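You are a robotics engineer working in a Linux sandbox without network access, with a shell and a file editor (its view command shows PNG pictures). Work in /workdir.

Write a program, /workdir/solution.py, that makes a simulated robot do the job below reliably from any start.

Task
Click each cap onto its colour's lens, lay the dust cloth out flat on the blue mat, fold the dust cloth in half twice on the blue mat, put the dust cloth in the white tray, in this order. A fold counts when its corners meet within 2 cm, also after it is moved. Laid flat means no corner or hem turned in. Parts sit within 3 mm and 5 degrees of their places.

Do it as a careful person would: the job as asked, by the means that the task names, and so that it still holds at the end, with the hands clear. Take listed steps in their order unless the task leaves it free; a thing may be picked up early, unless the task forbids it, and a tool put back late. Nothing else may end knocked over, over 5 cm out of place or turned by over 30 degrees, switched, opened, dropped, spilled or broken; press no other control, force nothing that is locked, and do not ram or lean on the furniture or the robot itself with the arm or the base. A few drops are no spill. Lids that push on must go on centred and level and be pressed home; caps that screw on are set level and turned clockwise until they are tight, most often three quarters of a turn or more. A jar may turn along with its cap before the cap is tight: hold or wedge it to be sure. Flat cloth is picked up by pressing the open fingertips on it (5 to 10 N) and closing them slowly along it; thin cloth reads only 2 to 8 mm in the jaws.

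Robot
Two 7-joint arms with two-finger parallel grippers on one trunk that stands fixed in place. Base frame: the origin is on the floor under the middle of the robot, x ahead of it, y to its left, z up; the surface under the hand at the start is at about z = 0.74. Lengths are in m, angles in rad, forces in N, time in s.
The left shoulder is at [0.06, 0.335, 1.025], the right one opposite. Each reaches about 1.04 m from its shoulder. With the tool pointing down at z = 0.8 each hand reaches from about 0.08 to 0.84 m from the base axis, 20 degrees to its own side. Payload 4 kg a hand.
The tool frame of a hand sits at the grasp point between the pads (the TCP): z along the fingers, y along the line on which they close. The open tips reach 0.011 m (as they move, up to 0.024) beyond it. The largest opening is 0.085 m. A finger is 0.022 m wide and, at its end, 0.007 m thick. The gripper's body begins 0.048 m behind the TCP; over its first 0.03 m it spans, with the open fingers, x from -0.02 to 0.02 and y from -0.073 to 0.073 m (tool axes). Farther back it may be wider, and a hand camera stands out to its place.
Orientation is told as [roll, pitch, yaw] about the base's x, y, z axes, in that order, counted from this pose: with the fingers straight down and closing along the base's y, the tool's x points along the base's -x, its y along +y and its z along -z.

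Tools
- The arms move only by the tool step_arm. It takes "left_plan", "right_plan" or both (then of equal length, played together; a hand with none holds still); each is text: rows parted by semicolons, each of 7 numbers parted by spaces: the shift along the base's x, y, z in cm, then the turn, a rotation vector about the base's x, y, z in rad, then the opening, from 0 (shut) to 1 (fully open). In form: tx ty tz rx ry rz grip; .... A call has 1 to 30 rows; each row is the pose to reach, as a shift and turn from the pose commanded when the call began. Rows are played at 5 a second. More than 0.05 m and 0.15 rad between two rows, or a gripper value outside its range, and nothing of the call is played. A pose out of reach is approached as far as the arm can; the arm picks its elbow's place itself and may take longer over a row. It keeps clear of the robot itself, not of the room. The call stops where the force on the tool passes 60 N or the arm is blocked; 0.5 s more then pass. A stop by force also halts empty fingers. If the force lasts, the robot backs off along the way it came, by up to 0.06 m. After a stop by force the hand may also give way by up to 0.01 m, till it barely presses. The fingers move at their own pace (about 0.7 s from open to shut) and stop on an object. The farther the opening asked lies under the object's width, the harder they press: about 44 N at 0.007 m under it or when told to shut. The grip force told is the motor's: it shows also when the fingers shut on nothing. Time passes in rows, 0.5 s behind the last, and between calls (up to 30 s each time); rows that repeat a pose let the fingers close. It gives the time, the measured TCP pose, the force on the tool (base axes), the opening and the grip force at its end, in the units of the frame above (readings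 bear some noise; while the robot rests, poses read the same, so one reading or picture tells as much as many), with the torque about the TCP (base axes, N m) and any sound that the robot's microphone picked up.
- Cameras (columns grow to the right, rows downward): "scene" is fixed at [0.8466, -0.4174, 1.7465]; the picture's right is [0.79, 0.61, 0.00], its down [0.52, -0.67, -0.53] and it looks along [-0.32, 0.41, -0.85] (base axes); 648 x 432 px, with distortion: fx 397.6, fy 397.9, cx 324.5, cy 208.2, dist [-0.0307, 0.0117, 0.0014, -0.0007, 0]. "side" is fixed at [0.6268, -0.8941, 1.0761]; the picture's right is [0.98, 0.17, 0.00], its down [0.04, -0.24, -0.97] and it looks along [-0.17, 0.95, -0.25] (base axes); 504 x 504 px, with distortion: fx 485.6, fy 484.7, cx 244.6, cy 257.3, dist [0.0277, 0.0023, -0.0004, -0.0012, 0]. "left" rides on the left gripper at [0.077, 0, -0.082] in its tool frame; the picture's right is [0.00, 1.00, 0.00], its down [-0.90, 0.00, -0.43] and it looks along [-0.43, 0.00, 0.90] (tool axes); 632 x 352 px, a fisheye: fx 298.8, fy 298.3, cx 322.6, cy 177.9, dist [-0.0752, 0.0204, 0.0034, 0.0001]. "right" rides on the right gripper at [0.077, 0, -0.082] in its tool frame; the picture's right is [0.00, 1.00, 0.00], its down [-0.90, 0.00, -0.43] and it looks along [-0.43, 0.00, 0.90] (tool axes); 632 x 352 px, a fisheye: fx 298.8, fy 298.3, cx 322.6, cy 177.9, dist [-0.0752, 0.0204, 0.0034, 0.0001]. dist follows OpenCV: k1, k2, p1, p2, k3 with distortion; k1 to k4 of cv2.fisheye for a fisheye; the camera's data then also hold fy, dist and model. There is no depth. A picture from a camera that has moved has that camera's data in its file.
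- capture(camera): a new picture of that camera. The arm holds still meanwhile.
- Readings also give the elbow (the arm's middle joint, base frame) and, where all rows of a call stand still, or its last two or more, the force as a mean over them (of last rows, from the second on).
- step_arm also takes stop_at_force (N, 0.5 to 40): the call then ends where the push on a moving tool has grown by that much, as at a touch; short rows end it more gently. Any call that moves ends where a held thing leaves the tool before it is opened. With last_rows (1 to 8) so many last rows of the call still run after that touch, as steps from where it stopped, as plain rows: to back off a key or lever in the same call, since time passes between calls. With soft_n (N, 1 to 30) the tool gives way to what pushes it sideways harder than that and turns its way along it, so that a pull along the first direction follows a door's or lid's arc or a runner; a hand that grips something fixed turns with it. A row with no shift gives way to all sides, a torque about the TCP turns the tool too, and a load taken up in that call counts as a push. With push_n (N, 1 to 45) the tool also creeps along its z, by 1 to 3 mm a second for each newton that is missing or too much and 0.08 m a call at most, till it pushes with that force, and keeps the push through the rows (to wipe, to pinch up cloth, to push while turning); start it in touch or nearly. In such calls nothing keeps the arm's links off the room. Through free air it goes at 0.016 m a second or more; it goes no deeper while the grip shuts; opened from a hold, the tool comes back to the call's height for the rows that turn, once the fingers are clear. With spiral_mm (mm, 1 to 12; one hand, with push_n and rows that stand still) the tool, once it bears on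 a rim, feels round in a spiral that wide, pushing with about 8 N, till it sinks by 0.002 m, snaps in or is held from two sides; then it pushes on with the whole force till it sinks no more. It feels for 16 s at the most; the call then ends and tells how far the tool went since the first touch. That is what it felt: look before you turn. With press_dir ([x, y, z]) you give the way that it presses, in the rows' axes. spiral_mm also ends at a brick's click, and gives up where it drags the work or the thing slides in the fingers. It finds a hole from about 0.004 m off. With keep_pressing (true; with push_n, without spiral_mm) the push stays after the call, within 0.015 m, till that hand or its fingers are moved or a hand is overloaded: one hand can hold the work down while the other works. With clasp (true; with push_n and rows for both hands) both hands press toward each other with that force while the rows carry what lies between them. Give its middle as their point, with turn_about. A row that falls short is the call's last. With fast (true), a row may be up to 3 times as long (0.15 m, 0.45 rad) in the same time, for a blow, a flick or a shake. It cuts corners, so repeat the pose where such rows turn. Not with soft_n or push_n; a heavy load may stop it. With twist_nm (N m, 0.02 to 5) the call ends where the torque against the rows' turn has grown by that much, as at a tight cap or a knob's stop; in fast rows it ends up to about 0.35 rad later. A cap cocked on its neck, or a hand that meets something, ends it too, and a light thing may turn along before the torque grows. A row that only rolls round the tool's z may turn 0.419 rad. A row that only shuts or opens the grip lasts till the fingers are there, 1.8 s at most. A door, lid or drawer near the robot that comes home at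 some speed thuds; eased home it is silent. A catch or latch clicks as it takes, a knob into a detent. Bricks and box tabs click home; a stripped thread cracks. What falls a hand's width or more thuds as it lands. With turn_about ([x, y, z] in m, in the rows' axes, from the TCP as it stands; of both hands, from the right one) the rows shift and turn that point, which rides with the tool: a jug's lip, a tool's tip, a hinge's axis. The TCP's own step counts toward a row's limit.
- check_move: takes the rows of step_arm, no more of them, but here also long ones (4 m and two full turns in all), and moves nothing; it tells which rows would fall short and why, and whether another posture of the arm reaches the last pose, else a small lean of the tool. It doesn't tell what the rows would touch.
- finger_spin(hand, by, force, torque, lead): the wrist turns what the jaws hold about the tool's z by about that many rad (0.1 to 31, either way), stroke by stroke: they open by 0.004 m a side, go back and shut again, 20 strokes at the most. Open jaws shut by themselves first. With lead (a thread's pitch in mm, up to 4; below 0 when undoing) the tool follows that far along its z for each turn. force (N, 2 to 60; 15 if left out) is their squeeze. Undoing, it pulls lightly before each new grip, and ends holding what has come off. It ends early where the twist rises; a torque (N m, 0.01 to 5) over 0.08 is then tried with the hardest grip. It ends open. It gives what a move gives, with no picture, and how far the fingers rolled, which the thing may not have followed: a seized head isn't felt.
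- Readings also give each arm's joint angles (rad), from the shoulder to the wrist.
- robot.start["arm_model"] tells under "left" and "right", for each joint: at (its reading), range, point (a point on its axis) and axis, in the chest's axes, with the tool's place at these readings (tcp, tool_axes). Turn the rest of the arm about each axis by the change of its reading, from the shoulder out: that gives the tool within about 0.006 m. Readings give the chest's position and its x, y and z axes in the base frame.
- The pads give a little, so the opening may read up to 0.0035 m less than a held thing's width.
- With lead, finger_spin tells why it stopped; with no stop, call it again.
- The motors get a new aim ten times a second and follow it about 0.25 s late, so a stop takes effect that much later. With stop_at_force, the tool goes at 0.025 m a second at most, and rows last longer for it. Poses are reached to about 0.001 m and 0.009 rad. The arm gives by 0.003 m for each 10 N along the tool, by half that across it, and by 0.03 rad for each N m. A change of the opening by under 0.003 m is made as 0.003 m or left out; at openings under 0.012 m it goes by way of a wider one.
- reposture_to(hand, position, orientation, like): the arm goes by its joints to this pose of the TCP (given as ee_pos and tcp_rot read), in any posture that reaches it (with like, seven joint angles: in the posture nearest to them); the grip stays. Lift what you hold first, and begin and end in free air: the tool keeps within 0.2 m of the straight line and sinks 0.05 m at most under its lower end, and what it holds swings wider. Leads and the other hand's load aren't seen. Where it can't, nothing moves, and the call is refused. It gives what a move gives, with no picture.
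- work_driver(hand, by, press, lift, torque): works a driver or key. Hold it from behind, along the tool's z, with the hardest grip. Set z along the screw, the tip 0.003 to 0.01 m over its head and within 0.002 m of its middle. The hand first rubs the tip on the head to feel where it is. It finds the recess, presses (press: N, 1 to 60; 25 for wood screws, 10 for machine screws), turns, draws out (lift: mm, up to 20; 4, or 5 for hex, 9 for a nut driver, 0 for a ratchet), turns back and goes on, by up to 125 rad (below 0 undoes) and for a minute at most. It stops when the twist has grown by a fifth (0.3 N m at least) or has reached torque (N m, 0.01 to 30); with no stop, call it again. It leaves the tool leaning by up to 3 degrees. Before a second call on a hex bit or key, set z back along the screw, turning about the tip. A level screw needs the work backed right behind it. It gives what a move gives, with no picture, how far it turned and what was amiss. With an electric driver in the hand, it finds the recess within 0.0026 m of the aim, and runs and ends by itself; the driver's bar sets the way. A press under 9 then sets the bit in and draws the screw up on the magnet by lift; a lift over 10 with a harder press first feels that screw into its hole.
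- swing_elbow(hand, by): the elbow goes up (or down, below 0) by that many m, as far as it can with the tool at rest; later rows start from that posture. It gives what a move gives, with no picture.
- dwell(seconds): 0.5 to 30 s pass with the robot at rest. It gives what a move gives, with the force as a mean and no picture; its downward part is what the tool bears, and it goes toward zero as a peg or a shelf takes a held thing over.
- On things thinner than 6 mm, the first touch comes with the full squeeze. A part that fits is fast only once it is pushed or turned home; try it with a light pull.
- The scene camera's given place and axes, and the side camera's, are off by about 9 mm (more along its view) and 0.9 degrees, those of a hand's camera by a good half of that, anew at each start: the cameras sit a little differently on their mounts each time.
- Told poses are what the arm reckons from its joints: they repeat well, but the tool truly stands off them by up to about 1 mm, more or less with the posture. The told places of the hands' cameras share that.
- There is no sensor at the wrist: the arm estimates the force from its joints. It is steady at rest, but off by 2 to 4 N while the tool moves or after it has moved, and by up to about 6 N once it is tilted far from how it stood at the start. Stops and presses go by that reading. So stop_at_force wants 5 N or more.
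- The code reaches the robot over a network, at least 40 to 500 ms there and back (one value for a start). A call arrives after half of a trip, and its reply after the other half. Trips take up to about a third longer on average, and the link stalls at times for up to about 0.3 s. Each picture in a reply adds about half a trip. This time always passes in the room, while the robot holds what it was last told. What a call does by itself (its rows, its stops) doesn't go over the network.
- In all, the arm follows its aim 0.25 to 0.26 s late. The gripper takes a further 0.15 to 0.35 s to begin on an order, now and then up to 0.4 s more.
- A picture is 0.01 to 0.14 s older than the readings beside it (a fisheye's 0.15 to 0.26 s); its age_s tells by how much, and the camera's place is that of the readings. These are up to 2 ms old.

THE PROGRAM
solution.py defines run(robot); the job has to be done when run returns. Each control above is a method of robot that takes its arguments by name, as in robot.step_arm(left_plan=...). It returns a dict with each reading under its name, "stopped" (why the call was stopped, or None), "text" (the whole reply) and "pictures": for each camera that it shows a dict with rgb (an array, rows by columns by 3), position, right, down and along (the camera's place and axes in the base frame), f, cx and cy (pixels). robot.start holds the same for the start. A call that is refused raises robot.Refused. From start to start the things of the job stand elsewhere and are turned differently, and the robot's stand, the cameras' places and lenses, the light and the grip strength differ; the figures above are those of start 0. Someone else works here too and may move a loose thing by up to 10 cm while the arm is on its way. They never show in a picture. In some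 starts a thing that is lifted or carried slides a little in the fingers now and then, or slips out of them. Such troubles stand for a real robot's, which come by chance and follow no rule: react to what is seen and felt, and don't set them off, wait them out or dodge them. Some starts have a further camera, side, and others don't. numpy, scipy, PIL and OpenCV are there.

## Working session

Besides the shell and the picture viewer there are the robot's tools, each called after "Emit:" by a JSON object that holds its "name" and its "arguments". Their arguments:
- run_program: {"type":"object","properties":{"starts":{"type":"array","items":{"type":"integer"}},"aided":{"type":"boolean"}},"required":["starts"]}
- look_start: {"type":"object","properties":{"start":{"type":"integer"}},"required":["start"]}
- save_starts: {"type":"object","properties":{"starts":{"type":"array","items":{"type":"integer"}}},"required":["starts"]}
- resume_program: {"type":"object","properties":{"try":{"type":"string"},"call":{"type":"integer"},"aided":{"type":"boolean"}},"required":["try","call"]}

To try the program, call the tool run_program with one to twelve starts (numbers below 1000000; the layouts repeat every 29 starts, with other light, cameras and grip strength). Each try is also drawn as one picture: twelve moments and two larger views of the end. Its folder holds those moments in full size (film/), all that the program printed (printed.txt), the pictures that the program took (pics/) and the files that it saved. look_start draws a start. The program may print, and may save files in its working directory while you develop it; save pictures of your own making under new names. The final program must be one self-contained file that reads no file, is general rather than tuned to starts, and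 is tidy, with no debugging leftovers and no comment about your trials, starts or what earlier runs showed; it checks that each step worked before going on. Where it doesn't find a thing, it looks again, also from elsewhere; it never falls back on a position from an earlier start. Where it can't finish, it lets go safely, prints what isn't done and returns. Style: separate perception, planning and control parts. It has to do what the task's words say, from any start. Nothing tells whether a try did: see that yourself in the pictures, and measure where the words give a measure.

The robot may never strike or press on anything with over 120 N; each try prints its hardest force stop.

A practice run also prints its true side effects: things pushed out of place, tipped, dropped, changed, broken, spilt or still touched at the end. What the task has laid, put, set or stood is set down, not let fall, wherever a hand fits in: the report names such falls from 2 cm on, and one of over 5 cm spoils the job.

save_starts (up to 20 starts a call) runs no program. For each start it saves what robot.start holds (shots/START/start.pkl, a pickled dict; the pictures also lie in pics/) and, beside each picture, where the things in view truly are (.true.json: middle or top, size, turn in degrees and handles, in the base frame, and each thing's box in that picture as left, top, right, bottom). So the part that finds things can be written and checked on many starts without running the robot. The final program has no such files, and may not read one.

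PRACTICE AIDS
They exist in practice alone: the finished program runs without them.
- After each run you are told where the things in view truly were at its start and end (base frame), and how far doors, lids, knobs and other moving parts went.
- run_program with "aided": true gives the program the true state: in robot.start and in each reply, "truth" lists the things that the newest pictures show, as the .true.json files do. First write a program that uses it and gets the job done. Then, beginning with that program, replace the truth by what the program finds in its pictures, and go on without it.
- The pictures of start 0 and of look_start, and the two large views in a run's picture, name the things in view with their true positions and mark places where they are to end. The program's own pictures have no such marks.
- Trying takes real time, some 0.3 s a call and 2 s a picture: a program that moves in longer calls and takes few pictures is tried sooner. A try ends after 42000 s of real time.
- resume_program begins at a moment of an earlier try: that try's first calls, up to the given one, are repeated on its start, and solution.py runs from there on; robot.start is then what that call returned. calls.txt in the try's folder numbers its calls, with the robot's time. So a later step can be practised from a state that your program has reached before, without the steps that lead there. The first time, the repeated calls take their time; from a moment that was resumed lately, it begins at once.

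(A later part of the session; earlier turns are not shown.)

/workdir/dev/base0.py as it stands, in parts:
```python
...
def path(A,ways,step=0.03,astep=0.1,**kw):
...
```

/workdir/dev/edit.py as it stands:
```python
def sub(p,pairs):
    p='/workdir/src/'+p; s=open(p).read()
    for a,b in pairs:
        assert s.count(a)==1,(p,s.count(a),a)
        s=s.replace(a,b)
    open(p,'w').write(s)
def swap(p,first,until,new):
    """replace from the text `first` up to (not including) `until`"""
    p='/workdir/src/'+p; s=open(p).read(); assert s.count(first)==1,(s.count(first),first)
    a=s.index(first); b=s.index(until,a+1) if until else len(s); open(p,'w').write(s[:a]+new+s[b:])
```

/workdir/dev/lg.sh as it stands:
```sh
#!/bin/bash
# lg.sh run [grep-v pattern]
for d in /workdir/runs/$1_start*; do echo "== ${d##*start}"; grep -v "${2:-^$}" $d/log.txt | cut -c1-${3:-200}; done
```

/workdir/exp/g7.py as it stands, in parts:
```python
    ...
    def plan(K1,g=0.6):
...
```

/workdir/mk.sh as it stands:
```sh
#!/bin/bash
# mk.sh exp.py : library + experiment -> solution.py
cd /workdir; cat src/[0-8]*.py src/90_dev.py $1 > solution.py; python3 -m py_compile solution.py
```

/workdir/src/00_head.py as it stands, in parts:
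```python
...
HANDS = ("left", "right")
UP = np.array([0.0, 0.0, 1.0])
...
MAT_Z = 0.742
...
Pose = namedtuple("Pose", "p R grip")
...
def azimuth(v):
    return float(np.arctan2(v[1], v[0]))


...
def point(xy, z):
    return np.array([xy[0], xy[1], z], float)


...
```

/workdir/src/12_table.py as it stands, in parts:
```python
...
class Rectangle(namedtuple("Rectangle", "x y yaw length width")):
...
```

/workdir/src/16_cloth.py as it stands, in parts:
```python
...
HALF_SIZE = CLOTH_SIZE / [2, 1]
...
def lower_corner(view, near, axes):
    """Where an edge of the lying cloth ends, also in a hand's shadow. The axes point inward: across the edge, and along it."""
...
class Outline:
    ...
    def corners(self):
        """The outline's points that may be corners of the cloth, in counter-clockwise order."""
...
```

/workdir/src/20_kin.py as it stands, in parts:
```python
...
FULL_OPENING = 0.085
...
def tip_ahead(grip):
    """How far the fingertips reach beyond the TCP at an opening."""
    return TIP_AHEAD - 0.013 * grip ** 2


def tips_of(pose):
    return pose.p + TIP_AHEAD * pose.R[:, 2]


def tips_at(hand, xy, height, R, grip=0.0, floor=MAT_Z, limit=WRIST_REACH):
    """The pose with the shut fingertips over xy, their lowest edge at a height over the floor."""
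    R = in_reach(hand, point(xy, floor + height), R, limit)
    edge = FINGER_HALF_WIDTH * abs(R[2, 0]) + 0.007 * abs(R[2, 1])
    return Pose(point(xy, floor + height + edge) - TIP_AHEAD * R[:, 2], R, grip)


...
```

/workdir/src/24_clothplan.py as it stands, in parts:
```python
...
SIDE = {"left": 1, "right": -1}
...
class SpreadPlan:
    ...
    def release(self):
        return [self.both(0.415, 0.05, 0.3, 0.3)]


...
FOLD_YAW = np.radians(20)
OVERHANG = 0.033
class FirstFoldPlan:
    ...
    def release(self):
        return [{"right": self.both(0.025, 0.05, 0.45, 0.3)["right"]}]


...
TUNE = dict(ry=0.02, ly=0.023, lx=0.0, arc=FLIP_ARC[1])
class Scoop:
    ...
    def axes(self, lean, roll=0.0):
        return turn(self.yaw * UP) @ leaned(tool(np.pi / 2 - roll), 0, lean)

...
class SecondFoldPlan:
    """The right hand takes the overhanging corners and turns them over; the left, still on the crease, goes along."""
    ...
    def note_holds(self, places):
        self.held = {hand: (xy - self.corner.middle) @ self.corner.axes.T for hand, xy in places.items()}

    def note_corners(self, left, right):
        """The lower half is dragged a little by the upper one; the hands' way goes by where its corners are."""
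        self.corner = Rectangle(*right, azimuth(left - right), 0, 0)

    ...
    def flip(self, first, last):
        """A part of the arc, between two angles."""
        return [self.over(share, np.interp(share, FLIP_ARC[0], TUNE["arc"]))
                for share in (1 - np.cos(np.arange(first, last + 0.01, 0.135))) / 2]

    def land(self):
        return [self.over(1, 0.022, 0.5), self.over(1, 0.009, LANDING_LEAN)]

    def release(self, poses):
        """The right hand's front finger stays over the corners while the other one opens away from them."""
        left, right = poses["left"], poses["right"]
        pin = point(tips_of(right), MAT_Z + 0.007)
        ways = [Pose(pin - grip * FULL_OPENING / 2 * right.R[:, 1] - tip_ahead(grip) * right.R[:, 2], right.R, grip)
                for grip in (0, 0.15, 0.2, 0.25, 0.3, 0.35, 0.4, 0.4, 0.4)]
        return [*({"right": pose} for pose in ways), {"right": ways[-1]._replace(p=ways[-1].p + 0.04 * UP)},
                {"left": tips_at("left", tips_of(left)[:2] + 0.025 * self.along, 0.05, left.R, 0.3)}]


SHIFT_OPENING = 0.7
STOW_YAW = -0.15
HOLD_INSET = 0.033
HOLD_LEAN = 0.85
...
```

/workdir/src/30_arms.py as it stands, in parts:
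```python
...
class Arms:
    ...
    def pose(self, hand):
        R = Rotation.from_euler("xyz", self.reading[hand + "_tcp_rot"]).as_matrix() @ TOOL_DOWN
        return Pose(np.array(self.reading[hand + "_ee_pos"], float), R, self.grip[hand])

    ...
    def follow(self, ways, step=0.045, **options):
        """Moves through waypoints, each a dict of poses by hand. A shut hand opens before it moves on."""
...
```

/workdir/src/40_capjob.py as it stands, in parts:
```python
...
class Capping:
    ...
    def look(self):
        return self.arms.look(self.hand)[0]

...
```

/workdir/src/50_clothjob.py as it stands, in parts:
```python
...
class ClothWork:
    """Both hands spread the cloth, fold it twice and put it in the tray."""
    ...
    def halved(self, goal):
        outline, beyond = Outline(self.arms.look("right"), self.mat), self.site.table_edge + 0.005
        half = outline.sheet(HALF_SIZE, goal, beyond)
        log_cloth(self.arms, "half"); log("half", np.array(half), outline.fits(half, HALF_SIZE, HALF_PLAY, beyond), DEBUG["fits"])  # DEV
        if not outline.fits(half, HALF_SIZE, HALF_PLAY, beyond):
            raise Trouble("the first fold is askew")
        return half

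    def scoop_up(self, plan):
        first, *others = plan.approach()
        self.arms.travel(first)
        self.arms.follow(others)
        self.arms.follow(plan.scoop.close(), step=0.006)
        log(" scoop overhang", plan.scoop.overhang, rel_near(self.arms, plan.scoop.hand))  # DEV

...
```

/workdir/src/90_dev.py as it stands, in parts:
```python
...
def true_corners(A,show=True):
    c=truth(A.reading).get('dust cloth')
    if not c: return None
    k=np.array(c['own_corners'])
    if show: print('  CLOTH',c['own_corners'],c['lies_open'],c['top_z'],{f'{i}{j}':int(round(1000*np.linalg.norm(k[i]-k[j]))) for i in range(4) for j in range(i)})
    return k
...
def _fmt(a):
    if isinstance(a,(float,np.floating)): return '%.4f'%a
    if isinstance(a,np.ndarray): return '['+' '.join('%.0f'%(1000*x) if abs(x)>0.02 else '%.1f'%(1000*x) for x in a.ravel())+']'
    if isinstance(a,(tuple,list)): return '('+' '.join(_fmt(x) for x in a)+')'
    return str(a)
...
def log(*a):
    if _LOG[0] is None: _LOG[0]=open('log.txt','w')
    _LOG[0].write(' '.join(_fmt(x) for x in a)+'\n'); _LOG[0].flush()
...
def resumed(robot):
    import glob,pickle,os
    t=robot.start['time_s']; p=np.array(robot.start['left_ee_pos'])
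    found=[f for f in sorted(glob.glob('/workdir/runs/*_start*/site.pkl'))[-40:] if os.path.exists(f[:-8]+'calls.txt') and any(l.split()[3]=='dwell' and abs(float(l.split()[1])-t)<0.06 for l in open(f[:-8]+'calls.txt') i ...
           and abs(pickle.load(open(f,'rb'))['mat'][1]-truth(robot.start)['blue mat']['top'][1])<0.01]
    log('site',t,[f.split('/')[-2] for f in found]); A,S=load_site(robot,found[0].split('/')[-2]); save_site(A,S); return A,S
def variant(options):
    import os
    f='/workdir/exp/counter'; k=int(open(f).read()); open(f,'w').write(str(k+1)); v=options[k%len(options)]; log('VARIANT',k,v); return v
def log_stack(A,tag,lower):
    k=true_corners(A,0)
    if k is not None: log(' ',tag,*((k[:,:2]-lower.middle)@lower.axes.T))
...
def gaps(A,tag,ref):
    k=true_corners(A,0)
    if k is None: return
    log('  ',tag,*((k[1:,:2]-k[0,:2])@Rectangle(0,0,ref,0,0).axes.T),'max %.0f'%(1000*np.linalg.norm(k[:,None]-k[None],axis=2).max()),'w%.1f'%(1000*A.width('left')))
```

View /tmp/m1.png

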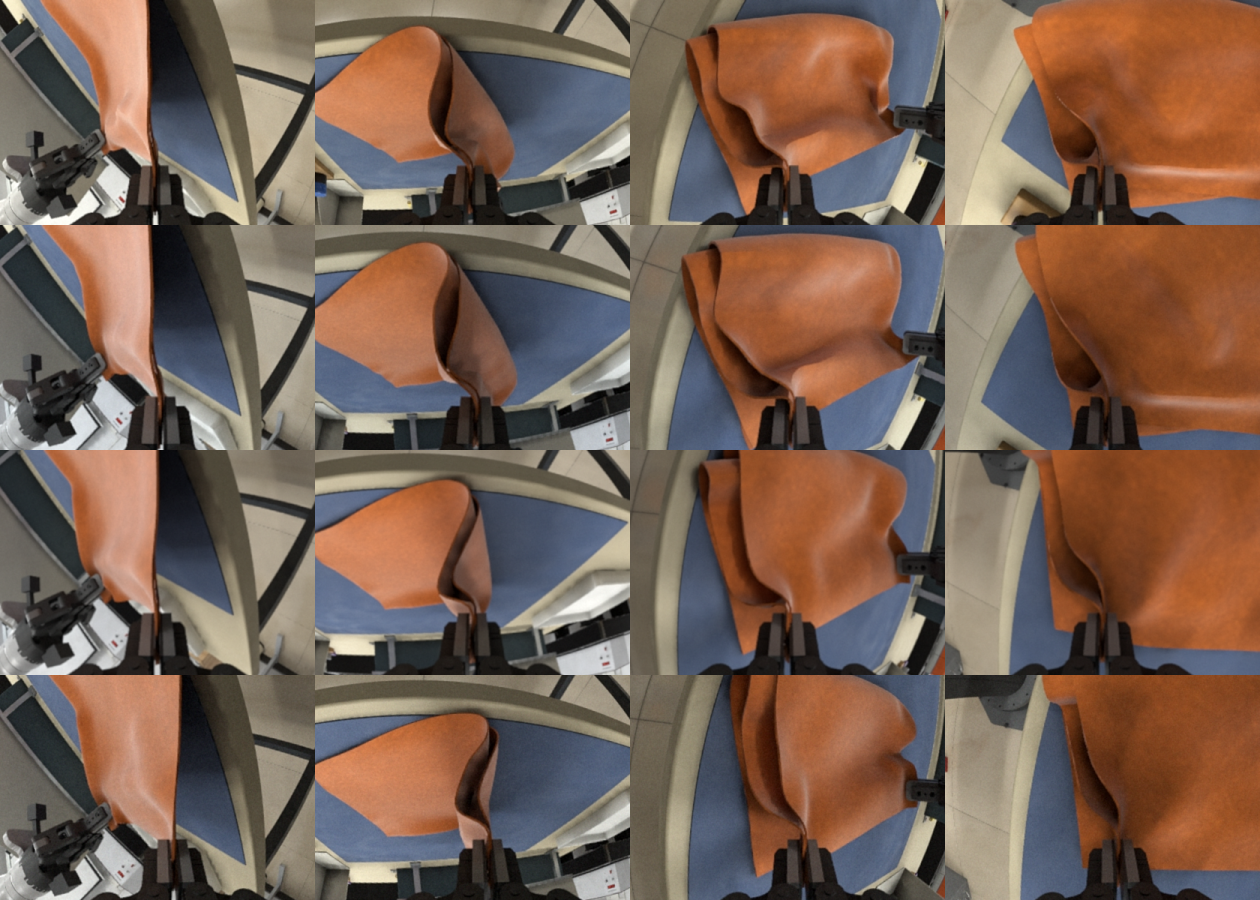

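View /tmp/m2.png

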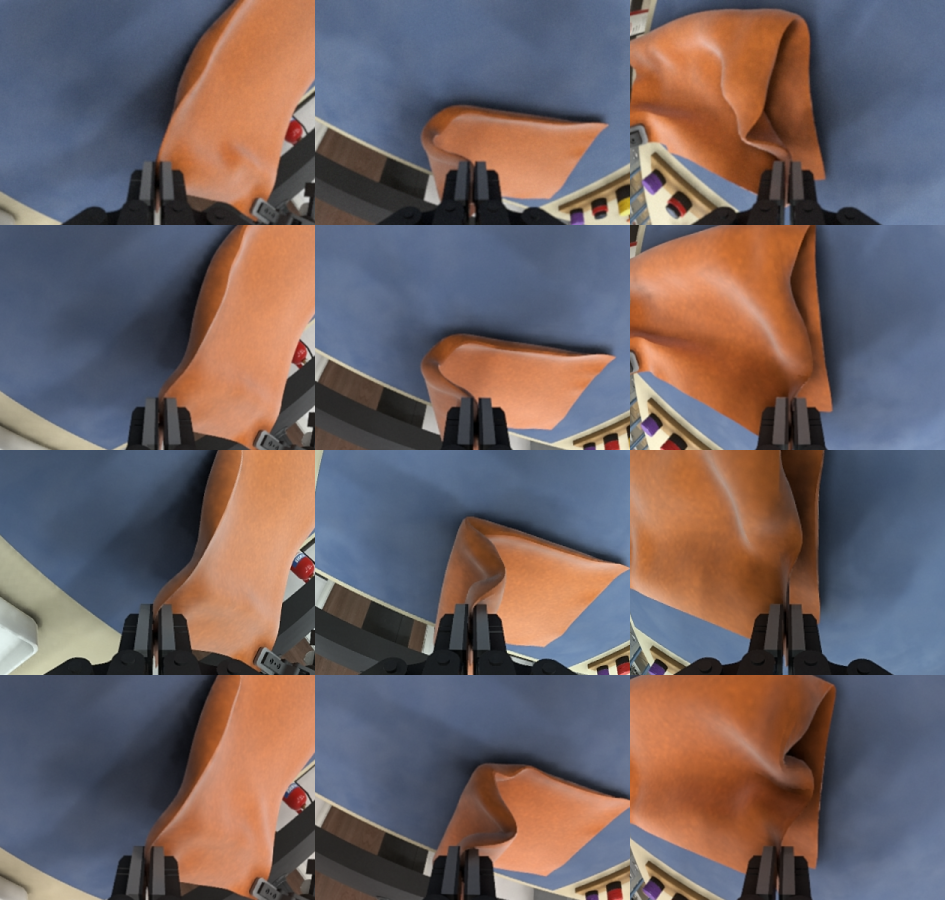

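```bash
cd /workdir/dev && cat > t2.py <<'E'
from lib import *
rows=[]; cam,idx,box=sys.argv[1].split(':'); idx=[int(k) for k in idx.split(',')]; x0,y0,w,h=[int(k) for k in box.split(',')]
for r in sys.argv[2:]:
    fs=sorted(glob.glob(glob.glob(f'/workdir/runs/{r}_start*')[0]+f'/pics/*_{cam}.png'))
    rows.append(np.hstack([cv2.resize(cv2.imread(fs[k])[y0:y0+h,x0:x0+w],(300,int(300*h/w)),interpolation=cv2.INTER_CUBIC) for k in idx]))
cv2.imwrite('/tmp/m.png',np.vstack(rows))
E
python3 t2.py right:-4,-3,-2,-1:190,90,280,230 128 129 130
```

```text
(no output)
```

View /tmp/m.png

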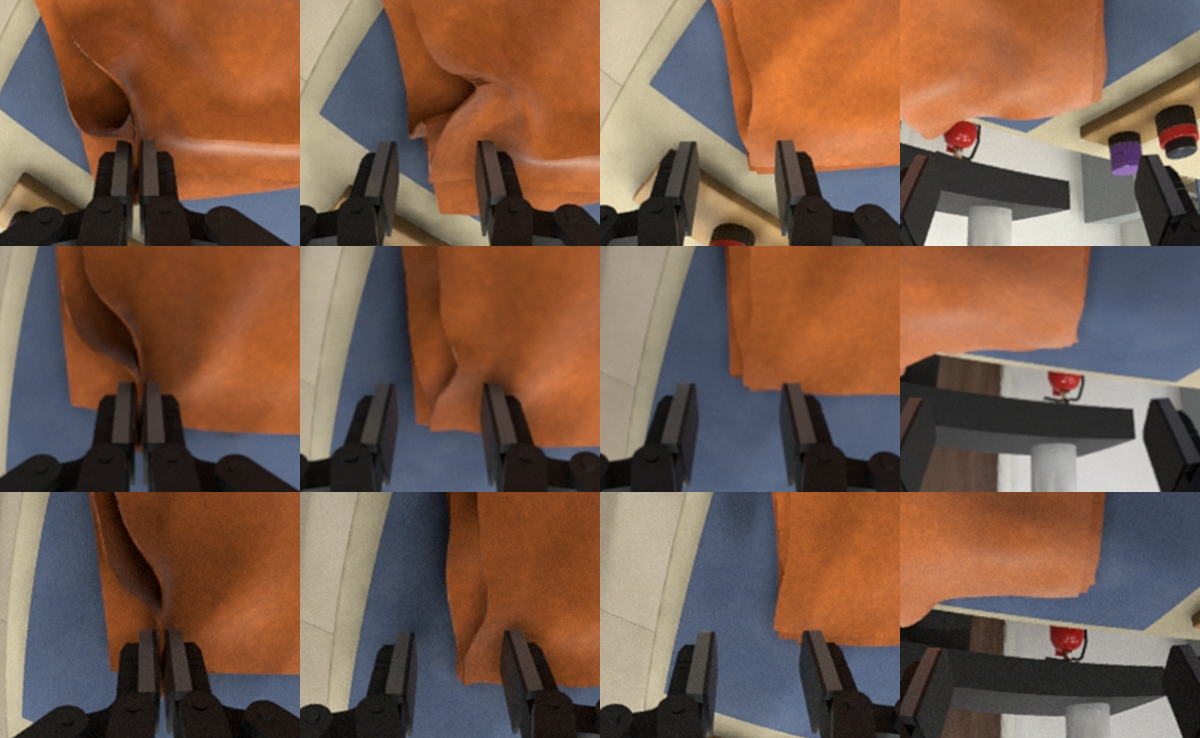

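```bash
cd /workdir && for r in 128_start26 129_start23 130_start3 131_start20; do echo $r $(grep dwell runs/$r/calls.txt | tail -5 | awk '{print $1}'); done; cat > exp/r21.py <<'E'
def run(robot):
    A,S=resumed(robot); W=ClothWork(A,S)
    try:
        v=variant([(0,0)])
        P={h:A.pose(h) for h in HANDS}; yaw=azimuth(tips_of(P['left'])-tips_of(P['right'])); k=true_corners(A,0)
        corner=Rectangle(*k[[0,3],:2].mean(0),yaw,0,0); plan=SecondFoldPlan(Rectangle(0.5,0,yaw,0.2,0.3),S.table_edge)
        def st(tag): A.look('right'); log_stack(A,tag,corner)
        st('landed')
        A.follow(plan.release(P)[-1:],step=0.015); st('l up')
        P['right']=P['right']._replace(p=P['right'].p+point(np.array(v)@corner.axes,0))
        if v!=(0,0): A.follow([{'right':P['right']}],step=0.004); st('pulled')
        rel_=plan.release(P); A.follow(rel_[:-2],step=0.015); st('opened'); A.follow(rel_[-2:-1],step=0.015); st('up'); gaps(A,'END',corner.yaw)
    except Exception as t:
        import traceback; log('CRASH',traceback.format_exc()[-300:])
E
./mk.sh exp/r21.py
```

```text
128_start26 272 275 278 281 287
129_start23 252 255 258 261 267
130_start3 220 223 226 229 235
131_start20 238 241 244 247 253
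```

Emit:
{"name": "resume_program", "arguments": {"try": "130_start3", "call": 223, "aided": true}}

```text
start 3: the program ran to its end; ended at 352 s after 11 calls; force stops 0; side effects: none; picture: runs/132_start3/film.png
truly, at the start (base frame, m): purple lens cap middle [0.68, -0.404, 0.746], turned -147.0 degrees; red lens cap middle [0.59, -0.352, 0.746], turned 109.0 degrees; yellow lens cap middle [0.658, -0.336, 0.746], turned -20.0 degrees; green lens cap middle [0.749, -0.363, 0.746], turned -108.0 degrees; blue lens cap middle [0.487, -0.395, 0.746], turned -19.0 degrees; dust cloth middle [0.631, 0.083, 0.751], its own corners [[0.51, -0.122, 0.743], [0.657, -0.049, 0.743], [0.758, 0.28, 0.761], [0.627, 0.211, 0.743]], 38% lying open; blue mat top [0.675, 0.04, 0.742], turned -90.0 degrees; white tray top [0.673, 0.436, 0.744], turned -91.0 degrees; chamber cover middle [0.58, -0.52, 0.757], turned -90.0 degrees; scrap tray middle [0.72, -0.52, 0.751], turned -90.0 degrees
truly, at the end (base frame, m): purple lens cap middle [0.503, -0.27, 0.776], turned -118.0 degrees; red lens cap middle [0.555, -0.27, 0.782], turned 125.0 degrees; yellow lens cap middle [0.611, -0.27, 0.79], turned 26.0 degrees; green lens cap middle [0.67, -0.27, 0.778], turned -92.0 degrees; blue lens cap middle [0.733, -0.27, 0.786], turned 50.0 degrees; dust cloth middle [0.555, -0.041, 0.749], its own corners [[0.483, -0.131, 0.744], [0.485, -0.122, 0.753], [0.479, -0.129, 0.749], [0.481, -0.131, 0.746]], 26% lying open; blue mat top [0.675, 0.04, 0.742], turned -90.0 degrees; white tray top [0.673, 0.436, 0.744], turned -91.0 degrees; chamber cover middle [0.579, -0.523, 0.757], turned -90.0 degrees
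```

Emit:
{"name": "resume_program", "arguments": {"try": "129_start23", "call": 255, "aided": true}}

```text
start 23: the program ran to its end; ended at 464 s after 11 calls; force stops 0; side effects: none; picture: runs/133_start23/film.png
truly, at the start (base frame, m): purple lens cap middle [0.77, -0.499, 0.746], turned 80.0 degrees; red lens cap middle [0.753, -0.433, 0.746], turned 13.0 degrees; yellow lens cap middle [0.481, -0.471, 0.746], turned -97.0 degrees; green lens cap middle [0.671, -0.453, 0.746], turned 61.0 degrees; blue lens cap middle [0.569, -0.453, 0.746], turned -61.0 degrees; dust cloth middle [0.667, -0.033, 0.751], its own corners [[0.587, -0.256, 0.743], [0.718, -0.159, 0.743], [0.754, 0.185, 0.762], [0.638, 0.092, 0.743]], 38% lying open; blue mat top [0.675, -0.06, 0.742], turned -90.0 degrees; white tray top [0.698, 0.343, 0.744], turned -88.0 degrees; chamber cover middle [0.58, -0.62, 0.757], turned -90.0 degrees; scrap tray middle [0.72, -0.62, 0.751], turned -90.0 degrees
truly, at the end (base frame, m): purple lens cap middle [0.503, -0.37, 0.776], turned 91.0 degrees; red lens cap middle [0.555, -0.37, 0.782], turned 24.0 degrees; yellow lens cap middle [0.611, -0.37, 0.79], turned -120.0 degrees; green lens cap middle [0.67, -0.37, 0.778], turned 44.0 degrees; blue lens cap middle [0.733, -0.37, 0.786], turned 17.0 degrees; dust cloth middle [0.548, -0.08, 0.748], its own corners [[0.475, -0.17, 0.744], [0.485, -0.17, 0.748], [0.483, -0.174, 0.746], [0.474, -0.168, 0.745]], 27% lying open; blue mat top [0.675, -0.06, 0.742], turned -90.0 degrees; white tray top [0.698, 0.343, 0.744], turned -88.0 degrees; white tray middle [0.698, 0.343, 0.755], turned -88.0 degrees
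```

```bash
cd /workdir && for r in 132 133; do dev/lg.sh $r "^site\|CLOTH\|^half" 150; done
```

```text
== 3
VARIANT 3 (0 0)
  landed [0.0 0.0] [26 7.2] [24 9.7] [0.0 0.0]
  l up [-7.9 1.6] [23 9.1] [22 10.7] [-7.6 2.6]
  opened [-8.5 -0.3] [-1.2 12.0] [-8.2 3.8] [-9.5 0.0]
  up [-10.8 -0.6] [-6.0 7.3] [-13.9 2.6] [-12.6 0.1]
   END [4.8 7.9] [-3.1 3.2] [-1.9 0.6] max 13 w25.7
== 23
VARIANT 4 (0 0)
  landed [0.1 -1.1] [39 2.4] [38 2.7] [-0.1 1.1]
  l up [-4.2 1.6] [37 2.2] [36 3.4] [-4.4 3.8]
  opened [-3.4 -1.9] [8.4 1.1] [3.9 -2.5] [-3.6 0.3]
  up [-5.3 -1.2] [4.1 -4.8] [0.8 -7.8] [-5.5 1.0]
   END [9.4 -3.5] [6.1 -6.6] [-0.2 2.2] max 12 w25.7
```

```bash
cd /workdir && python3 - <<'E'
import sys; sys.path.insert(0,'dev')
from edit import *
swap('24_clothplan.py','    def release(self, poses):','\n\nSHIFT_OPENING','''    def release(self, poses):
        """The left hand lets go first. The right one's front finger stays over the corners while the other opens away from them."""
        left, right = poses["left"], poses["right"]
        pin = point(tips_of(right), MAT_Z + 0.007)
        ways = [Pose(pin - grip * FULL_OPENING / 2 * right.R[:, 1] - tip_ahead(grip) * right.R[:, 2], right.R, grip)
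                for grip in (0, 0.15, 0.2, 0.25, 0.3, 0.35, 0.4, 0.4, 0.4)]
        return [{"left": tips_at("left", tips_of(left)[:2] + 0.025 * self.corner.axes[0], 0.05, left.R, 0.3)},
                *({"right": pose} for pose in ways), {"right": ways[-1]._replace(p=ways[-1].p + 0.04 * UP)}]
''')
E
cat > exp/r20.py <<'E'
def half_goal(S):
    o=np.array([S.table_edge-OVERHANG,min(0.15,S.mat.y+0.17)]); return Rectangle(*(o+HALF_SIZE*[0.5,-0.5]@Rectangle(0,0,FOLD_YAW,0,0).axes),FOLD_YAW,*HALF_SIZE)
def see(W,plan,half):
    plan.note_corners(*(lower_corner(view,near,half.axes*[[-SIDE[hand]],[1]]) for hand,view,near in zip(HANDS,W.arms.look(*HANDS),half.corners[[1,0]])))
    log_stack(W.arms,"rot %.0f moved %s"%(np.degrees(plan.corner.yaw-half.yaw),_fmt((plan.corner.middle-half.corners[0])@half.axes.T)),plan.corner)
def run(robot):
    A,S=resumed(robot); W=ClothWork(A,S)
    try:
        TUNE.update(dict(arc=[0.01,0.032,0.062,0.096,0.108,0.084,0.054,0.031]))
        half=W.halved(half_goal(S)); plan=SecondFoldPlan(half,S.table_edge); W.scoop_up(plan)
        plan.note_holds({h:tips_of(A.pose(h))[:2] for h in HANDS})
        A.follow(plan.flip(0,1.485)); see(W,plan,half)
        A.follow(plan.flip(1.755,2.7)); see(W,plan,half); corner=plan.corner
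        landing=plan.land()
        A.follow(landing,step=0.015); A.look('right'); log_stack(A,'landed',corner)
        A.follow(plan.release(landing[-1]),step=0.015); A.look('right'); log_stack(A,'up',corner); gaps(A,'END',corner.yaw)
    except Exception as t:
        import traceback; log('CRASH',traceback.format_exc()[-300:])
E
./mk.sh exp/r20.py && echo built
```

```text
built
```

Emit:
{"name": "resume_program", "arguments": {"try": "128_start26", "call": 249, "aided": true}}

```text
start 26: the program ran to its end; ended at 413 s after 20 calls; force stops 0; side effects: none; picture: runs/134_start26/film.png
truly, at the start (base frame, m): purple lens cap middle [0.732, -0.282, 0.746], turned 120.0 degrees; red lens cap middle [0.648, -0.287, 0.746], turned -174.0 degrees; yellow lens cap middle [0.447, -0.266, 0.746], turned -52.0 degrees; green lens cap middle [0.497, -0.421, 0.746], turned 167.0 degrees; blue lens cap middle [0.566, -0.297, 0.746], turned -166.0 degrees; dust cloth middle [0.639, 0.078, 0.751], its own corners [[0.485, -0.102, 0.743], [0.642, -0.056, 0.743], [0.8, 0.25, 0.761], [0.658, 0.205, 0.743]], 39% lying open; blue mat top [0.675, 0.09, 0.742], turned -90.0 degrees; white tray top [0.68, 0.485, 0.744], turned -87.0 degrees; chamber cover middle [0.58, -0.47, 0.757], turned -90.0 degrees
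truly, at the end (base frame, m): purple lens cap middle [0.503, -0.22, 0.776], turned 114.0 degrees; red lens cap middle [0.607, -0.371, 0.746], turned -178.0 degrees; yellow lens cap middle [0.611, -0.22, 0.79], turned -39.0 degrees; green lens cap middle [0.67, -0.22, 0.778], turned -130.0 degrees; blue lens cap middle [0.733, -0.22, 0.786], turned -169.0 degrees; dust cloth middle [0.538, -0.066, 0.749], its own corners [[0.509, -0.178, 0.744], [0.496, -0.16, 0.757], [0.498, -0.157, 0.755], [0.509, -0.177, 0.746]], 26% lying open; blue mat top [0.675, 0.09, 0.742], turned -90.0 degrees; white tray top [0.68, 0.485, 0.744], turned -87.0 degrees; chamber cover middle [0.58, -0.47, 0.757], turned -90.0 degrees; scrap tray middle [0.72, -0.47, 0.751], turned -90.0 degrees
```

Emit:
{"name": "resume_program", "arguments": {"try": "130_start3", "call": 197, "aided": true}}

```text
start 3: the program ran to its end; ended at 342 s after 20 calls; force stops 0; side effects: none; picture: runs/135_start3/film.png
truly, at the start (base frame, m): purple lens cap middle [0.68, -0.404, 0.746], turned -147.0 degrees; red lens cap middle [0.59, -0.352, 0.746], turned 109.0 degrees; yellow lens cap middle [0.658, -0.336, 0.746], turned -20.0 degrees; green lens cap middle [0.749, -0.363, 0.746], turned -108.0 degrees; blue lens cap middle [0.487, -0.395, 0.746], turned -19.0 degrees; dust cloth middle [0.631, 0.083, 0.751], its own corners [[0.51, -0.122, 0.743], [0.657, -0.049, 0.743], [0.758, 0.28, 0.761], [0.627, 0.211, 0.743]], 38% lying open; blue mat top [0.675, 0.04, 0.742], turned -90.0 degrees; white tray top [0.673, 0.436, 0.744], turned -91.0 degrees; chamber cover middle [0.58, -0.52, 0.757], turned -90.0 degrees; scrap tray middle [0.72, -0.52, 0.751], turned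 -90.0 degrees
truly, at the end (base frame, m): purple lens cap middle [0.503, -0.27, 0.776], turned -118.0 degrees; red lens cap middle [0.555, -0.27, 0.782], turned 125.0 degrees; yellow lens cap middle [0.611, -0.27, 0.79], turned 26.0 degrees; green lens cap middle [0.67, -0.27, 0.778], turned -92.0 degrees; blue lens cap middle [0.733, -0.27, 0.786], turned 50.0 degrees; dust cloth middle [0.548, -0.059, 0.748], its own corners [[0.479, -0.144, 0.744], [0.477, -0.137, 0.763], [0.478, -0.135, 0.761], [0.477, -0.145, 0.746]], 26% lying open; blue mat top [0.675, 0.04, 0.742], turned -90.0 degrees; white tray top [0.673, 0.436, 0.744], turned -91.0 degrees; chamber cover middle [0.579, -0.523, 0.757], turned -90.0 degrees
```

Emit:
{"name": "resume_program", "arguments": {"try": "131_start20", "call": 215, "aided": true}}

```text
start 20: the program ran to its end; ended at 484 s after 20 calls; force stops 0; side effects: none; picture: runs/136_start20/film.png
truly, at the start (base frame, m): purple lens cap middle [0.679, -0.394, 0.746], turned -60.0 degrees; red lens cap middle [0.584, -0.353, 0.746], turned -91.0 degrees; yellow lens cap middle [0.474, -0.479, 0.746], turned 30.0 degrees; green lens cap middle [0.746, -0.381, 0.746], turned 132.0 degrees; blue lens cap middle [0.493, -0.363, 0.746], turned -162.0 degrees; dust cloth middle [0.616, 0.021, 0.751], its own corners [[0.486, -0.178, 0.743], [0.635, -0.114, 0.743], [0.755, 0.211, 0.76], [0.618, 0.148, 0.743]], 39% lying open; blue mat top [0.675, 0.04, 0.742], turned -90.0 degrees; white tray top [0.613, 0.445, 0.744], turned -89.0 degrees; chamber cover middle [0.58, -0.52, 0.757], turned -90.0 degrees; scrap tray middle [0.72, -0.52, 0.751], turned -90.0 degrees
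truly, at the end (base frame, m): purple lens cap middle [0.503, -0.27, 0.776], turned -37.0 degrees; red lens cap middle [0.555, -0.27, 0.782], turned -125.0 degrees; yellow lens cap middle [0.611, -0.27, 0.79], turned 7.0 degrees; green lens cap middle [0.67, -0.27, 0.778], turned 160.0 degrees; blue lens cap middle [0.733, -0.27, 0.786], turned -83.0 degrees; dust cloth middle [0.56, -0.068, 0.748], its own corners [[0.499, -0.166, 0.744], [0.492, -0.156, 0.755], [0.487, -0.152, 0.75], [0.501, -0.162, 0.745]], 25% lying open; blue mat top [0.675, 0.04, 0.742], turned -90.0 degrees; white tray top [0.613, 0.445, 0.744], turned -89.0 degrees; chamber cover middle [0.58, -0.52, 0.757], turned -90.0 degrees; scrap tray middle [0.72, -0.52, 0.751], turned -90.0 degrees
```

Emit:
{"name": "resume_program", "arguments": {"try": "129_start23", "call": 229, "aided": true}}

```text
start 23: the program ran to its end; ended at 450 s after 20 calls; force stops 0; side effects: none; picture: runs/137_start23/film.png
truly, at the start (base frame, m): purple lens cap middle [0.77, -0.499, 0.746], turned 80.0 degrees; red lens cap middle [0.753, -0.433, 0.746], turned 13.0 degrees; yellow lens cap middle [0.481, -0.471, 0.746], turned -97.0 degrees; green lens cap middle [0.671, -0.453, 0.746], turned 61.0 degrees; blue lens cap middle [0.569, -0.453, 0.746], turned -61.0 degrees; dust cloth middle [0.667, -0.033, 0.751], its own corners [[0.587, -0.256, 0.743], [0.718, -0.159, 0.743], [0.754, 0.185, 0.762], [0.638, 0.092, 0.743]], 38% lying open; blue mat top [0.675, -0.06, 0.742], turned -90.0 degrees; white tray top [0.698, 0.343, 0.744], turned -88.0 degrees; chamber cover middle [0.58, -0.62, 0.757], turned -90.0 degrees; scrap tray middle [0.72, -0.62, 0.751], turned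 -90.0 degrees
truly, at the end (base frame, m): purple lens cap middle [0.503, -0.37, 0.776], turned 91.0 degrees; red lens cap middle [0.555, -0.37, 0.782], turned 24.0 degrees; yellow lens cap middle [0.611, -0.37, 0.79], turned -120.0 degrees; green lens cap middle [0.67, -0.37, 0.778], turned 44.0 degrees; blue lens cap middle [0.733, -0.37, 0.786], turned 17.0 degrees; dust cloth middle [0.557, -0.087, 0.749], its own corners [[0.487, -0.178, 0.743], [0.484, -0.174, 0.748], [0.482, -0.177, 0.746], [0.487, -0.176, 0.745]], 26% lying open; blue mat top [0.675, -0.06, 0.742], turned -90.0 degrees; white tray top [0.698, 0.343, 0.744], turned -88.0 degrees; white tray middle [0.698, 0.343, 0.755], turned -88.0 degrees
```

```bash
cd /workdir && for r in 134 135 136 137; do dev/lg.sh $r "^site\|CLOTH\|^half\|scoop" 150; done
```

```text
== 26
  rot 8 moved [-0.2 -7.3] [-0.5 -0.4] [46 164] [46 163] [-0.5 -0.4]
  rot 14 moved [3.2 -19.1] [-0.7 -5.8] [10.1 29] [9.1 31] [-1.3 -6.6]
  landed [-6.3 -16.6] [24 5.6] [24 7.0] [-5.5 -17.2]
  up [-18.3 -17.6] [-17.9 4.6] [-14.5 5.8] [-17.7 -16.8]
   END [0.4 22] [3.8 23] [0.6 0.8] max 26 w25.2
== 3
  rot -1 moved [0.6 1.2] [2.1 0.2] [22 159] [22 158] [-0.1 0.1]
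  rot -2 moved [1.3 1.8] [-0.5 0.4] [3.8 20] [3.2 21] [-1.8 -0.2]
  landed [-6.0 -2.9] [24 6.1] [23 7.7] [-7.9 -2.2]
  up [-24 -0.2] [-24 7.0] [-22 8.5] [-26 -0.5]
   END [0.6 7.3] [2.3 8.8] [-2.2 -0.2] max 20 w25.7
== 20
  rot 5 moved [-2.6 -6.9] [0.9 -3.5] [44 166] [41 165] [3.7 -0.5]
  rot 6 moved [-0.9 -16.5] [-3.3 -2.1] [8.8 28] [6.7 32] [-0.5 0.9]
  landed [-7.1 -6.8] [25 6.0] [25 10.5] [-3.4 -4.3]
  up [-15.2 -6.9] [-16.4 5.2] [-18.8 11.2] [-11.5 -4.4]
   END [-1.2 12.1] [-3.7 18.1] [3.7 2.5] max 19 w26.0
== 23
  rot -3 moved [-0.6 5.2] [1.4 -1.6] [17.8 158] [18.4 157] [0.8 -0.4]
  rot -2 moved [0.3 3.6] [-0.3 -1.9] [6.7 22] [5.2 24] [-0.9 -0.6]
  landed [-4.4 -1.4] [23 7.6] [22 8.9] [-5.0 -0.1]
  up [-14.4 0.2] [-15.8 5.0] [-18.8 2.9] [-13.7 2.1]
   END [-1.4 4.8] [-4.3 2.7] [0.7 1.9] max 7 w25.7
```

```bash
cd /workdir/dev && python3 t2.py right:-4,-3,-2,-1:110,0,420,300 134 135 136 132
```

```text
(no output)
```

View /tmp/m.png

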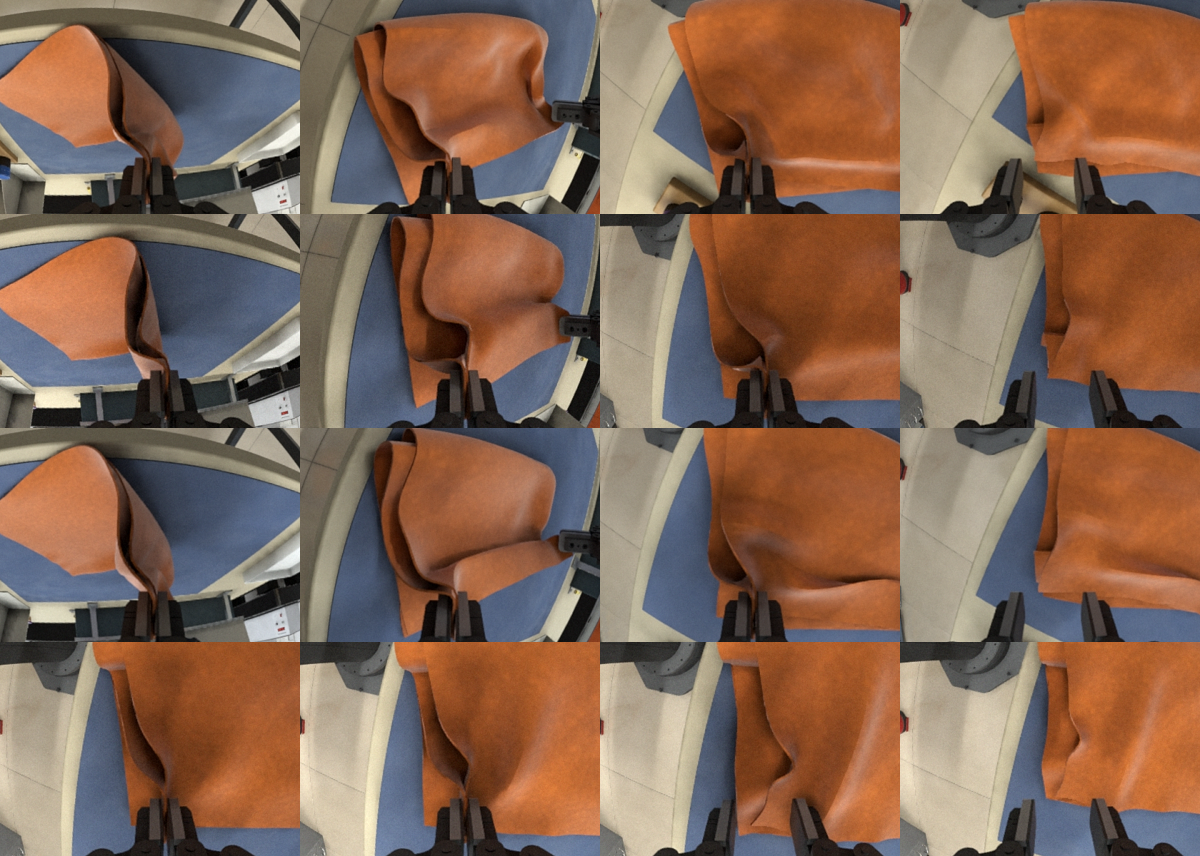

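```bash
cd /workdir && ls -tr exp | tr '\n' ' '; echo; ls *.md notes* 2>/dev/null; for f in $(ls -tr exp/*.py); do echo "$f: $(grep -o 'def [a-z_0-9]*\|class [A-Za-z]*' $f | sed 's/def //' | tr '\n' ' ' | cut -c1-70) $(grep -o '#.*' $f | head -3 | tr '\n' ' ' | cut -c1-110)"; done | sed 's/^exp\///' | grep -v ": run  *$" | head -50
```

```text
p2.py p3.py p5.py p4.py p6.py f2.py t1.py t2.py t3.py g1.py g2.py g3.py g4.py g5.py g6.py g7.py k1.py g8.py s1.py s2.py c1.py c2.py c3.py s3.py a1.py pt.py r1.py r2.py r4.py r3.py r5.py r6.py r7.py r8.py r9.py a2.py r10.py r11.py a4.py r12.py a3.py r13.py r14.py r15.py r16.py r17.py r18.py full.py r19.py r21.py counter r20.py 
f2.py: run at  
t1.py: run at  
g1.py: chk run both  
g2.py: run hand at  
g3.py: run hand at  
g4.py: run both hand  
g5.py: run hand plan  
g6.py: run hand plan  
g7.py: run hand plan  
k1.py: run hand  
g8.py: run hand  # transfer 
s1.py: run at  
s2.py: run at  
s3.py: run both  
pt.py: close reopen run  
r2.py: run both  
r4.py: hands_at fold2 c0 rel run  
r5.py: run l2  
r6.py: staged run  
r7.py: gaps staged staged_stow run  
r9.py: clamp at trial run  
r13.py: local_apex g axial dust at trial log_cloth run  
r14.py: local_apex g watch shot dust at dust2 at true_apex tent at trial log_c 
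r15.py: log_cloth run  
r16.py: log_cloth nudge run  
r17.py: log_cloth draw at local run axes lf  
r19.py: half_goal corner_seen run  
r21.py: run st  
r20.py: half_goal see run  
```

```bash
cd /workdir && for f in f2 t3 g2 g4 g8; do echo "### $f"; cut -c1-230 exp/$f.py | head -24; done
```

```text
### f2
def run(robot):
    A=Arms(robot); A.grip={'left':0.6,'right':0.6}; QUIET[0]=True
    c=true_corners(A,0)
    ym=0.02; G=0.03
    xs={'right':0.492,'left':0.668-0.022}
    RB={'right':tool(0,0.0),'left':tool(np.pi-0.01,0)}
    A.follow([{'left':Pose(np.array([0.66,0.18,0.95]),tool(np.pi/2,0),0.6),'right':Pose(np.array([0.50,-0.1,0.92]),RB['right'],0.6)},
            {'left':tips_at('left',[0.66,0.06],0.1,RB['left'],0.6),'right':tips_at('right',[0.48,-0.02],0.1,RB['right'],0.6)}])
    QUIET[0]=False
    pinch(A,{h:((xs[h],ym),RB[h]) for h in HANDS},force=24,n=4,g0=0.72,g1=G)
    true_corners(A)
    A.follow([{h:Pose(A.pose(h).p+0.025*UP,A.pose(h).R,G) for h in HANDS}],step=0.0125)
    A.picture('left'); A.picture('right'); QUIET[0]=True
    xs={h:tips_of(A.pose(h))[0] for h in HANDS}; xs['right']+=0.002
    RB['right']=tool(0,0.15)
    def at(y,z,g=G,t=0):
        return {h:tips_at(h,[xs[h],y],z,leaned(RB[h],-np.pi/2,t),g) for h in HANDS}
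    A.follow([at(ym,0.10),at(ym-0.03,0.15),at(-0.13,0.15)],step=0.03)
    true_corners(A); A.picture('side'); print(A.width('left'),A.width('right'))
    A.follow([at(-0.10,0.13),at(-0.01,0.095,G,0.2),at(0.08,0.03,G,0.5),at(0.12,0.01,G,0.6)],step=0.035)
    true_corners(A); A.picture('side')
    A.follow([at(0.12,0.012,0.3,0.6),at(0.16,0.05,0.3,0.6)],step=0.03)
    A.follow([{'left':tips_at('left',[0.66,0.12],0.17,RB['left'],0.6),'right':tips_at('right',[0.47,0.0],0.17,RB['right'],0.6)}])
    true_corners(A); A.picture('left'); A.picture('right'); A.picture('side')
### t3
def run(robot):
    A=Arms(robot); A.grip={'left':0.6,'right':0.6}; QUIET[0]=True
    d=unit([-0.79,0.61]); yaw=azimuth(d)-np.pi/2; R=tool(yaw)
    C=np.array([0.485,0.145])
    A.follow([{'right':Pose(np.array([0.50,-0.2,0.95]),tool(0),1),'left':tips_at('left',C-0.012*d,0.12,R,0.6)}])
    pinch(A,{'left':(C-0.014*d,R)},g0=0.6,force=7,n=4)
    true_corners(A)
    p=tips_of(A.pose('left'))[:2]; tail=p-0.156*d
    for goal,z in (((0.52,0.20),0.04),((0.61,0.33),0.06),((0.62,0.44),0.06),((0.53,0.55),0.05)):
        ways=[]; z0=tips_of(A.pose('left'))[2]-MAT_Z
        n=int(np.ceil(np.linalg.norm(np.array(goal)-p)/0.02)); p0=p.copy()
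        for k in range(1,n+1):
            p=p0+(np.array(goal)-p0)*k/n; d=unit(p-tail); tail=p-0.156*d
            ways.append({'left':tips_at('left',p,z0+(z-z0)*k/n,tool(azimuth(d)-np.pi/2))})
        A.follow(ways); k=true_corners(A); print('model',np.degrees(azimuth(d)),'true',np.degrees(azimuth(p-k.mean(0)[:2]))); A.picture('side')
    p=A.pose('left')
    A.play({'left':[Pose(p.p,p.R,0.3)]})
    A.follow([{'left':Pose(p.p+[0,0,0.06],p.R,0.3)},{'left':tips_at('left',[0.6,0.49],0.16,tool(0.2),1)}])
    true_corners(A); A.picture('left')
### g2
def run(robot):
    A=Arms(robot); A.grip={'left':1,'right':1}; QUIET[0]=True
    c=true_corners(A)
    ym=c[:,1].mean()-0.015; edge=0.43
    def hand(t,az): return turn(az*UP)@leaned(tool(-np.pi/2),0,t)
    for y in (-0.03,0.05,0.15):
        for t,az in ((1.4,0),(1.4,0.35),(1.55,0.5),(1.25,0.2)):
            print(y,t,az,chk(A,'right',[lower_tip_at([0.42,y,0.83],hand(0.8,az),0.6),lower_tip_at([0.39,y,0.72],hand(t,az),0.6),lower_tip_at([0.44,y,0.75],hand(t,az),0.3)]))
    RN=hand(1.4,0.3); RC=tool(np.pi/2)
    A.follow([{'right':lower_tip_at([0.41,ym,0.83],hand(0.8,0.3),0.6),'left':tips_at('left',[0.60,ym+0.03],0.12,RC,0.5)},
              {'right':lower_tip_at([0.385,ym,0.717],RN,0.6)},{'right':lower_tip_at([edge-0.007,ym,0.717],RN,0.6)}])
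    A.picture('right')
    QUIET[0]=False
    A.follow([{'right':lower_tip_at([edge-0.009,ym,0.735],RN,0.6)},{'right':lower_tip_at([edge-0.009,ym,0.753],RN,0.45)},{'right':lower_tip_at([edge+0.005,ym,0.753],RN,0.3)}],step=0.006)
    A.picture('right')
    A.follow([{'right':lower_tip_at([edge+0.005,ym,0.753],RN,g)} for g in (0.2,0.1,0,0,0)])
    true_corners(A); A.picture('right'); A.picture('side')
    w=0.5*FULL_OPENING
    pinch(A,{'left':((0.603-0.022+w/2,ym),RC)},g0=0.5,n=5,force=7,shift={'left':np.array([-w/2,0,0])})
    true_corners(A); A.picture('left'); A.picture('side'); QUIET[0]=True
    span=tips_of(A.pose('left'))[0]-tips_of(A.pose('right'))[0]-0.002
    def at(x,y,z,tn=0.8,az=0,g=0):
        return {'right':tips_at('right',[x,y],z,hand(tn,az),g),'left':tips_at('left',[x+span,y],z-0.005,RC,g)}
    A.follow([at(0.435,ym,0.05,1.3,0.2),at(0.45,ym,0.17,0.9),at(0.52,-0.05,0.17,0.9)],step=0.03)
### g4
def run(robot):
    A=Arms(robot); A.grip={'left':0,'right':0.5}; QUIET[0]=True
    c=true_corners(A,0)[:,:2]
    ex=unit(c[0]-c[3]+c[1]-c[2]); ey=np.array([-ex[1],ex[0]]); th=azimuth(ex)
    R={'left':tool(th+np.pi/2),'right':tool(th-np.pi/2)}
    s={'left':(c[1]+c[2])/2-0.02*ey,'right':(c[0]+c[3])/2+0.02*ey}
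    A.follow([{h:tips_at(h,s[h],0.06,R[h],0.55) for h in HANDS}])
    pinch(A,{h:(s[h],R[h]) for h in HANDS},g0=0.55,n=5); print(A.width('left'),A.width('right'))
    w=np.linalg.norm(s['left']-s['right'])/2-0.001; edge=0.43; th=np.radians(20); u=heading(th); v=heading(th+np.pi/2)
    K1=np.array([edge-0.033,0.15]); P=K1-0.148*v+0.178*u
    def both(d,z,g=0,t=0):
        RR={'left':leaned(tool(th+np.pi/2),th+np.pi,t),'right':leaned(tool(th-np.pi/2),th+np.pi,t)}
        return {h:tips_at(h,P+d*u+k*w*v,z,RR[h],g) for h,k in (('left',1),('right',-1))}
    A.follow([{h:Pose(A.pose(h).p+0.05*UP,R[h],0) for h in HANDS},both(0,0.20),both(-0.27,0.20),both(-0.26,0.14)],step=0.03)
    true_corners(A)
    A.follow([both(-0.056,0.04,0,0.3),both(0,0.01,0,0.45)],step=0.025)
    true_corners(A)
    A.follow([{'right':both(0,0.012,0.3,0.45)['right']},{'right':both(0.025,0.05,0.3,0.45)['right']}],step=0.03)
    A.follow([{'right':tips_at('right',[0.47,-0.06],0.2,tool(-np.pi/2),1)},{'right':tips_at('right',[0.44,-0.04],0.2,tool(-np.pi),1)}])
    true_corners(A); A.picture('right'); A.picture('side')
    def hand(t,roll=0): return turn(th*UP)@leaned(tool(np.pi/2-roll),0,t)
    for y in (0.10,0.15,0.2):
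      for t2 in (0.85,):
        for az in (1,):
### g8
def run(robot):
    A=Arms(robot); A.grip={'left':0,'right':1}; QUIET[0]=True
    c=true_corners(A,0)[:,:2]; edge=0.43; th=np.radians(20); u=heading(th); v=heading(th+np.pi/2)
    K2=(c[0]+c[3])/2; K1=K2+0.297*v; T=1.35; T2=0.7; g=0.6
    def hand(t,roll=0): return turn(th*UP)@leaned(tool(np.pi/2-roll),0,t)
    S=np.linspace(0,1,25)
    side=K1-0.016*v; tip=side+u*(edge-0.008-side[0])/u[0]
    pre=[tips_at('right',[0.45,tip[1]-0.1],0.17,tool(-np.pi/2),g),lower_tip_at(point(tip-0.01*u,0.86),hand(0.9,np.pi),g),Pose(point(tip-0.03*u,0.86),hand(1.0,np.pi/2),g),lower_tip_at(point(tip-0.03*u,0.82),hand(1.1,0),g),
         lower_tip_at(point(tip-0.04*u,0.76),hand(T),g),lower_tip_at(point(tip-0.035*u,0.709),hand(T),g),lower_tip_at(point(tip,0.709),hand(T),g)]
    scoop=[lower_tip_at(point(tip-0.002*u,0.735),hand(T),g),lower_tip_at(point(tip-0.003*u,0.748),hand(T),0.4)]+[lower_tip_at(point(tip-0.003*u,0.748),hand(T),k) for k in (0.25,0.1,0,0,0)]
    tip=tip-0.003*u; r=0.1485-0.016; flip=[]
    H=lambda s,top,pw: top*np.sin(np.pi*s)**(1.3 if s<0.5 else pw)
    for s in S:
        a=np.pi*s; RR=hand(T+(T2-T)*min(1,s/0.7),a); flip.append(Pose(point(tip+r*(np.cos(a)-1)*v,0.753+H(s,0.11,1.6))-TIP_AHEAD*RR[:,2],RR,0))
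    A.follow([{'right':p} for p in pre])
    A.follow([{'right':p} for p in scoop],step=0.006); print(A.width('left'),A.width('right'))
    M=tips_of(A.pose('left'))[:2]; r=(M-(K1+K2)/2)@v-0.006; L=[]
    for s in S:
        a=np.pi*s
        L.append(tips_at('left',M+r*(np.cos(a)-1)*v-0.006*min(1,3*s)*u,0.008+H(s,0.095,1.8),leaned(tool(th+np.pi/2+0.75*a),th+np.pi,0.45*(1-s))))
    W=[{'left':l,'right':p} for l,p in zip(L,flip)]
    if A.follow(W[:13]): return
    true_corners(A)
    if A.follow(W[13:20]): return
```

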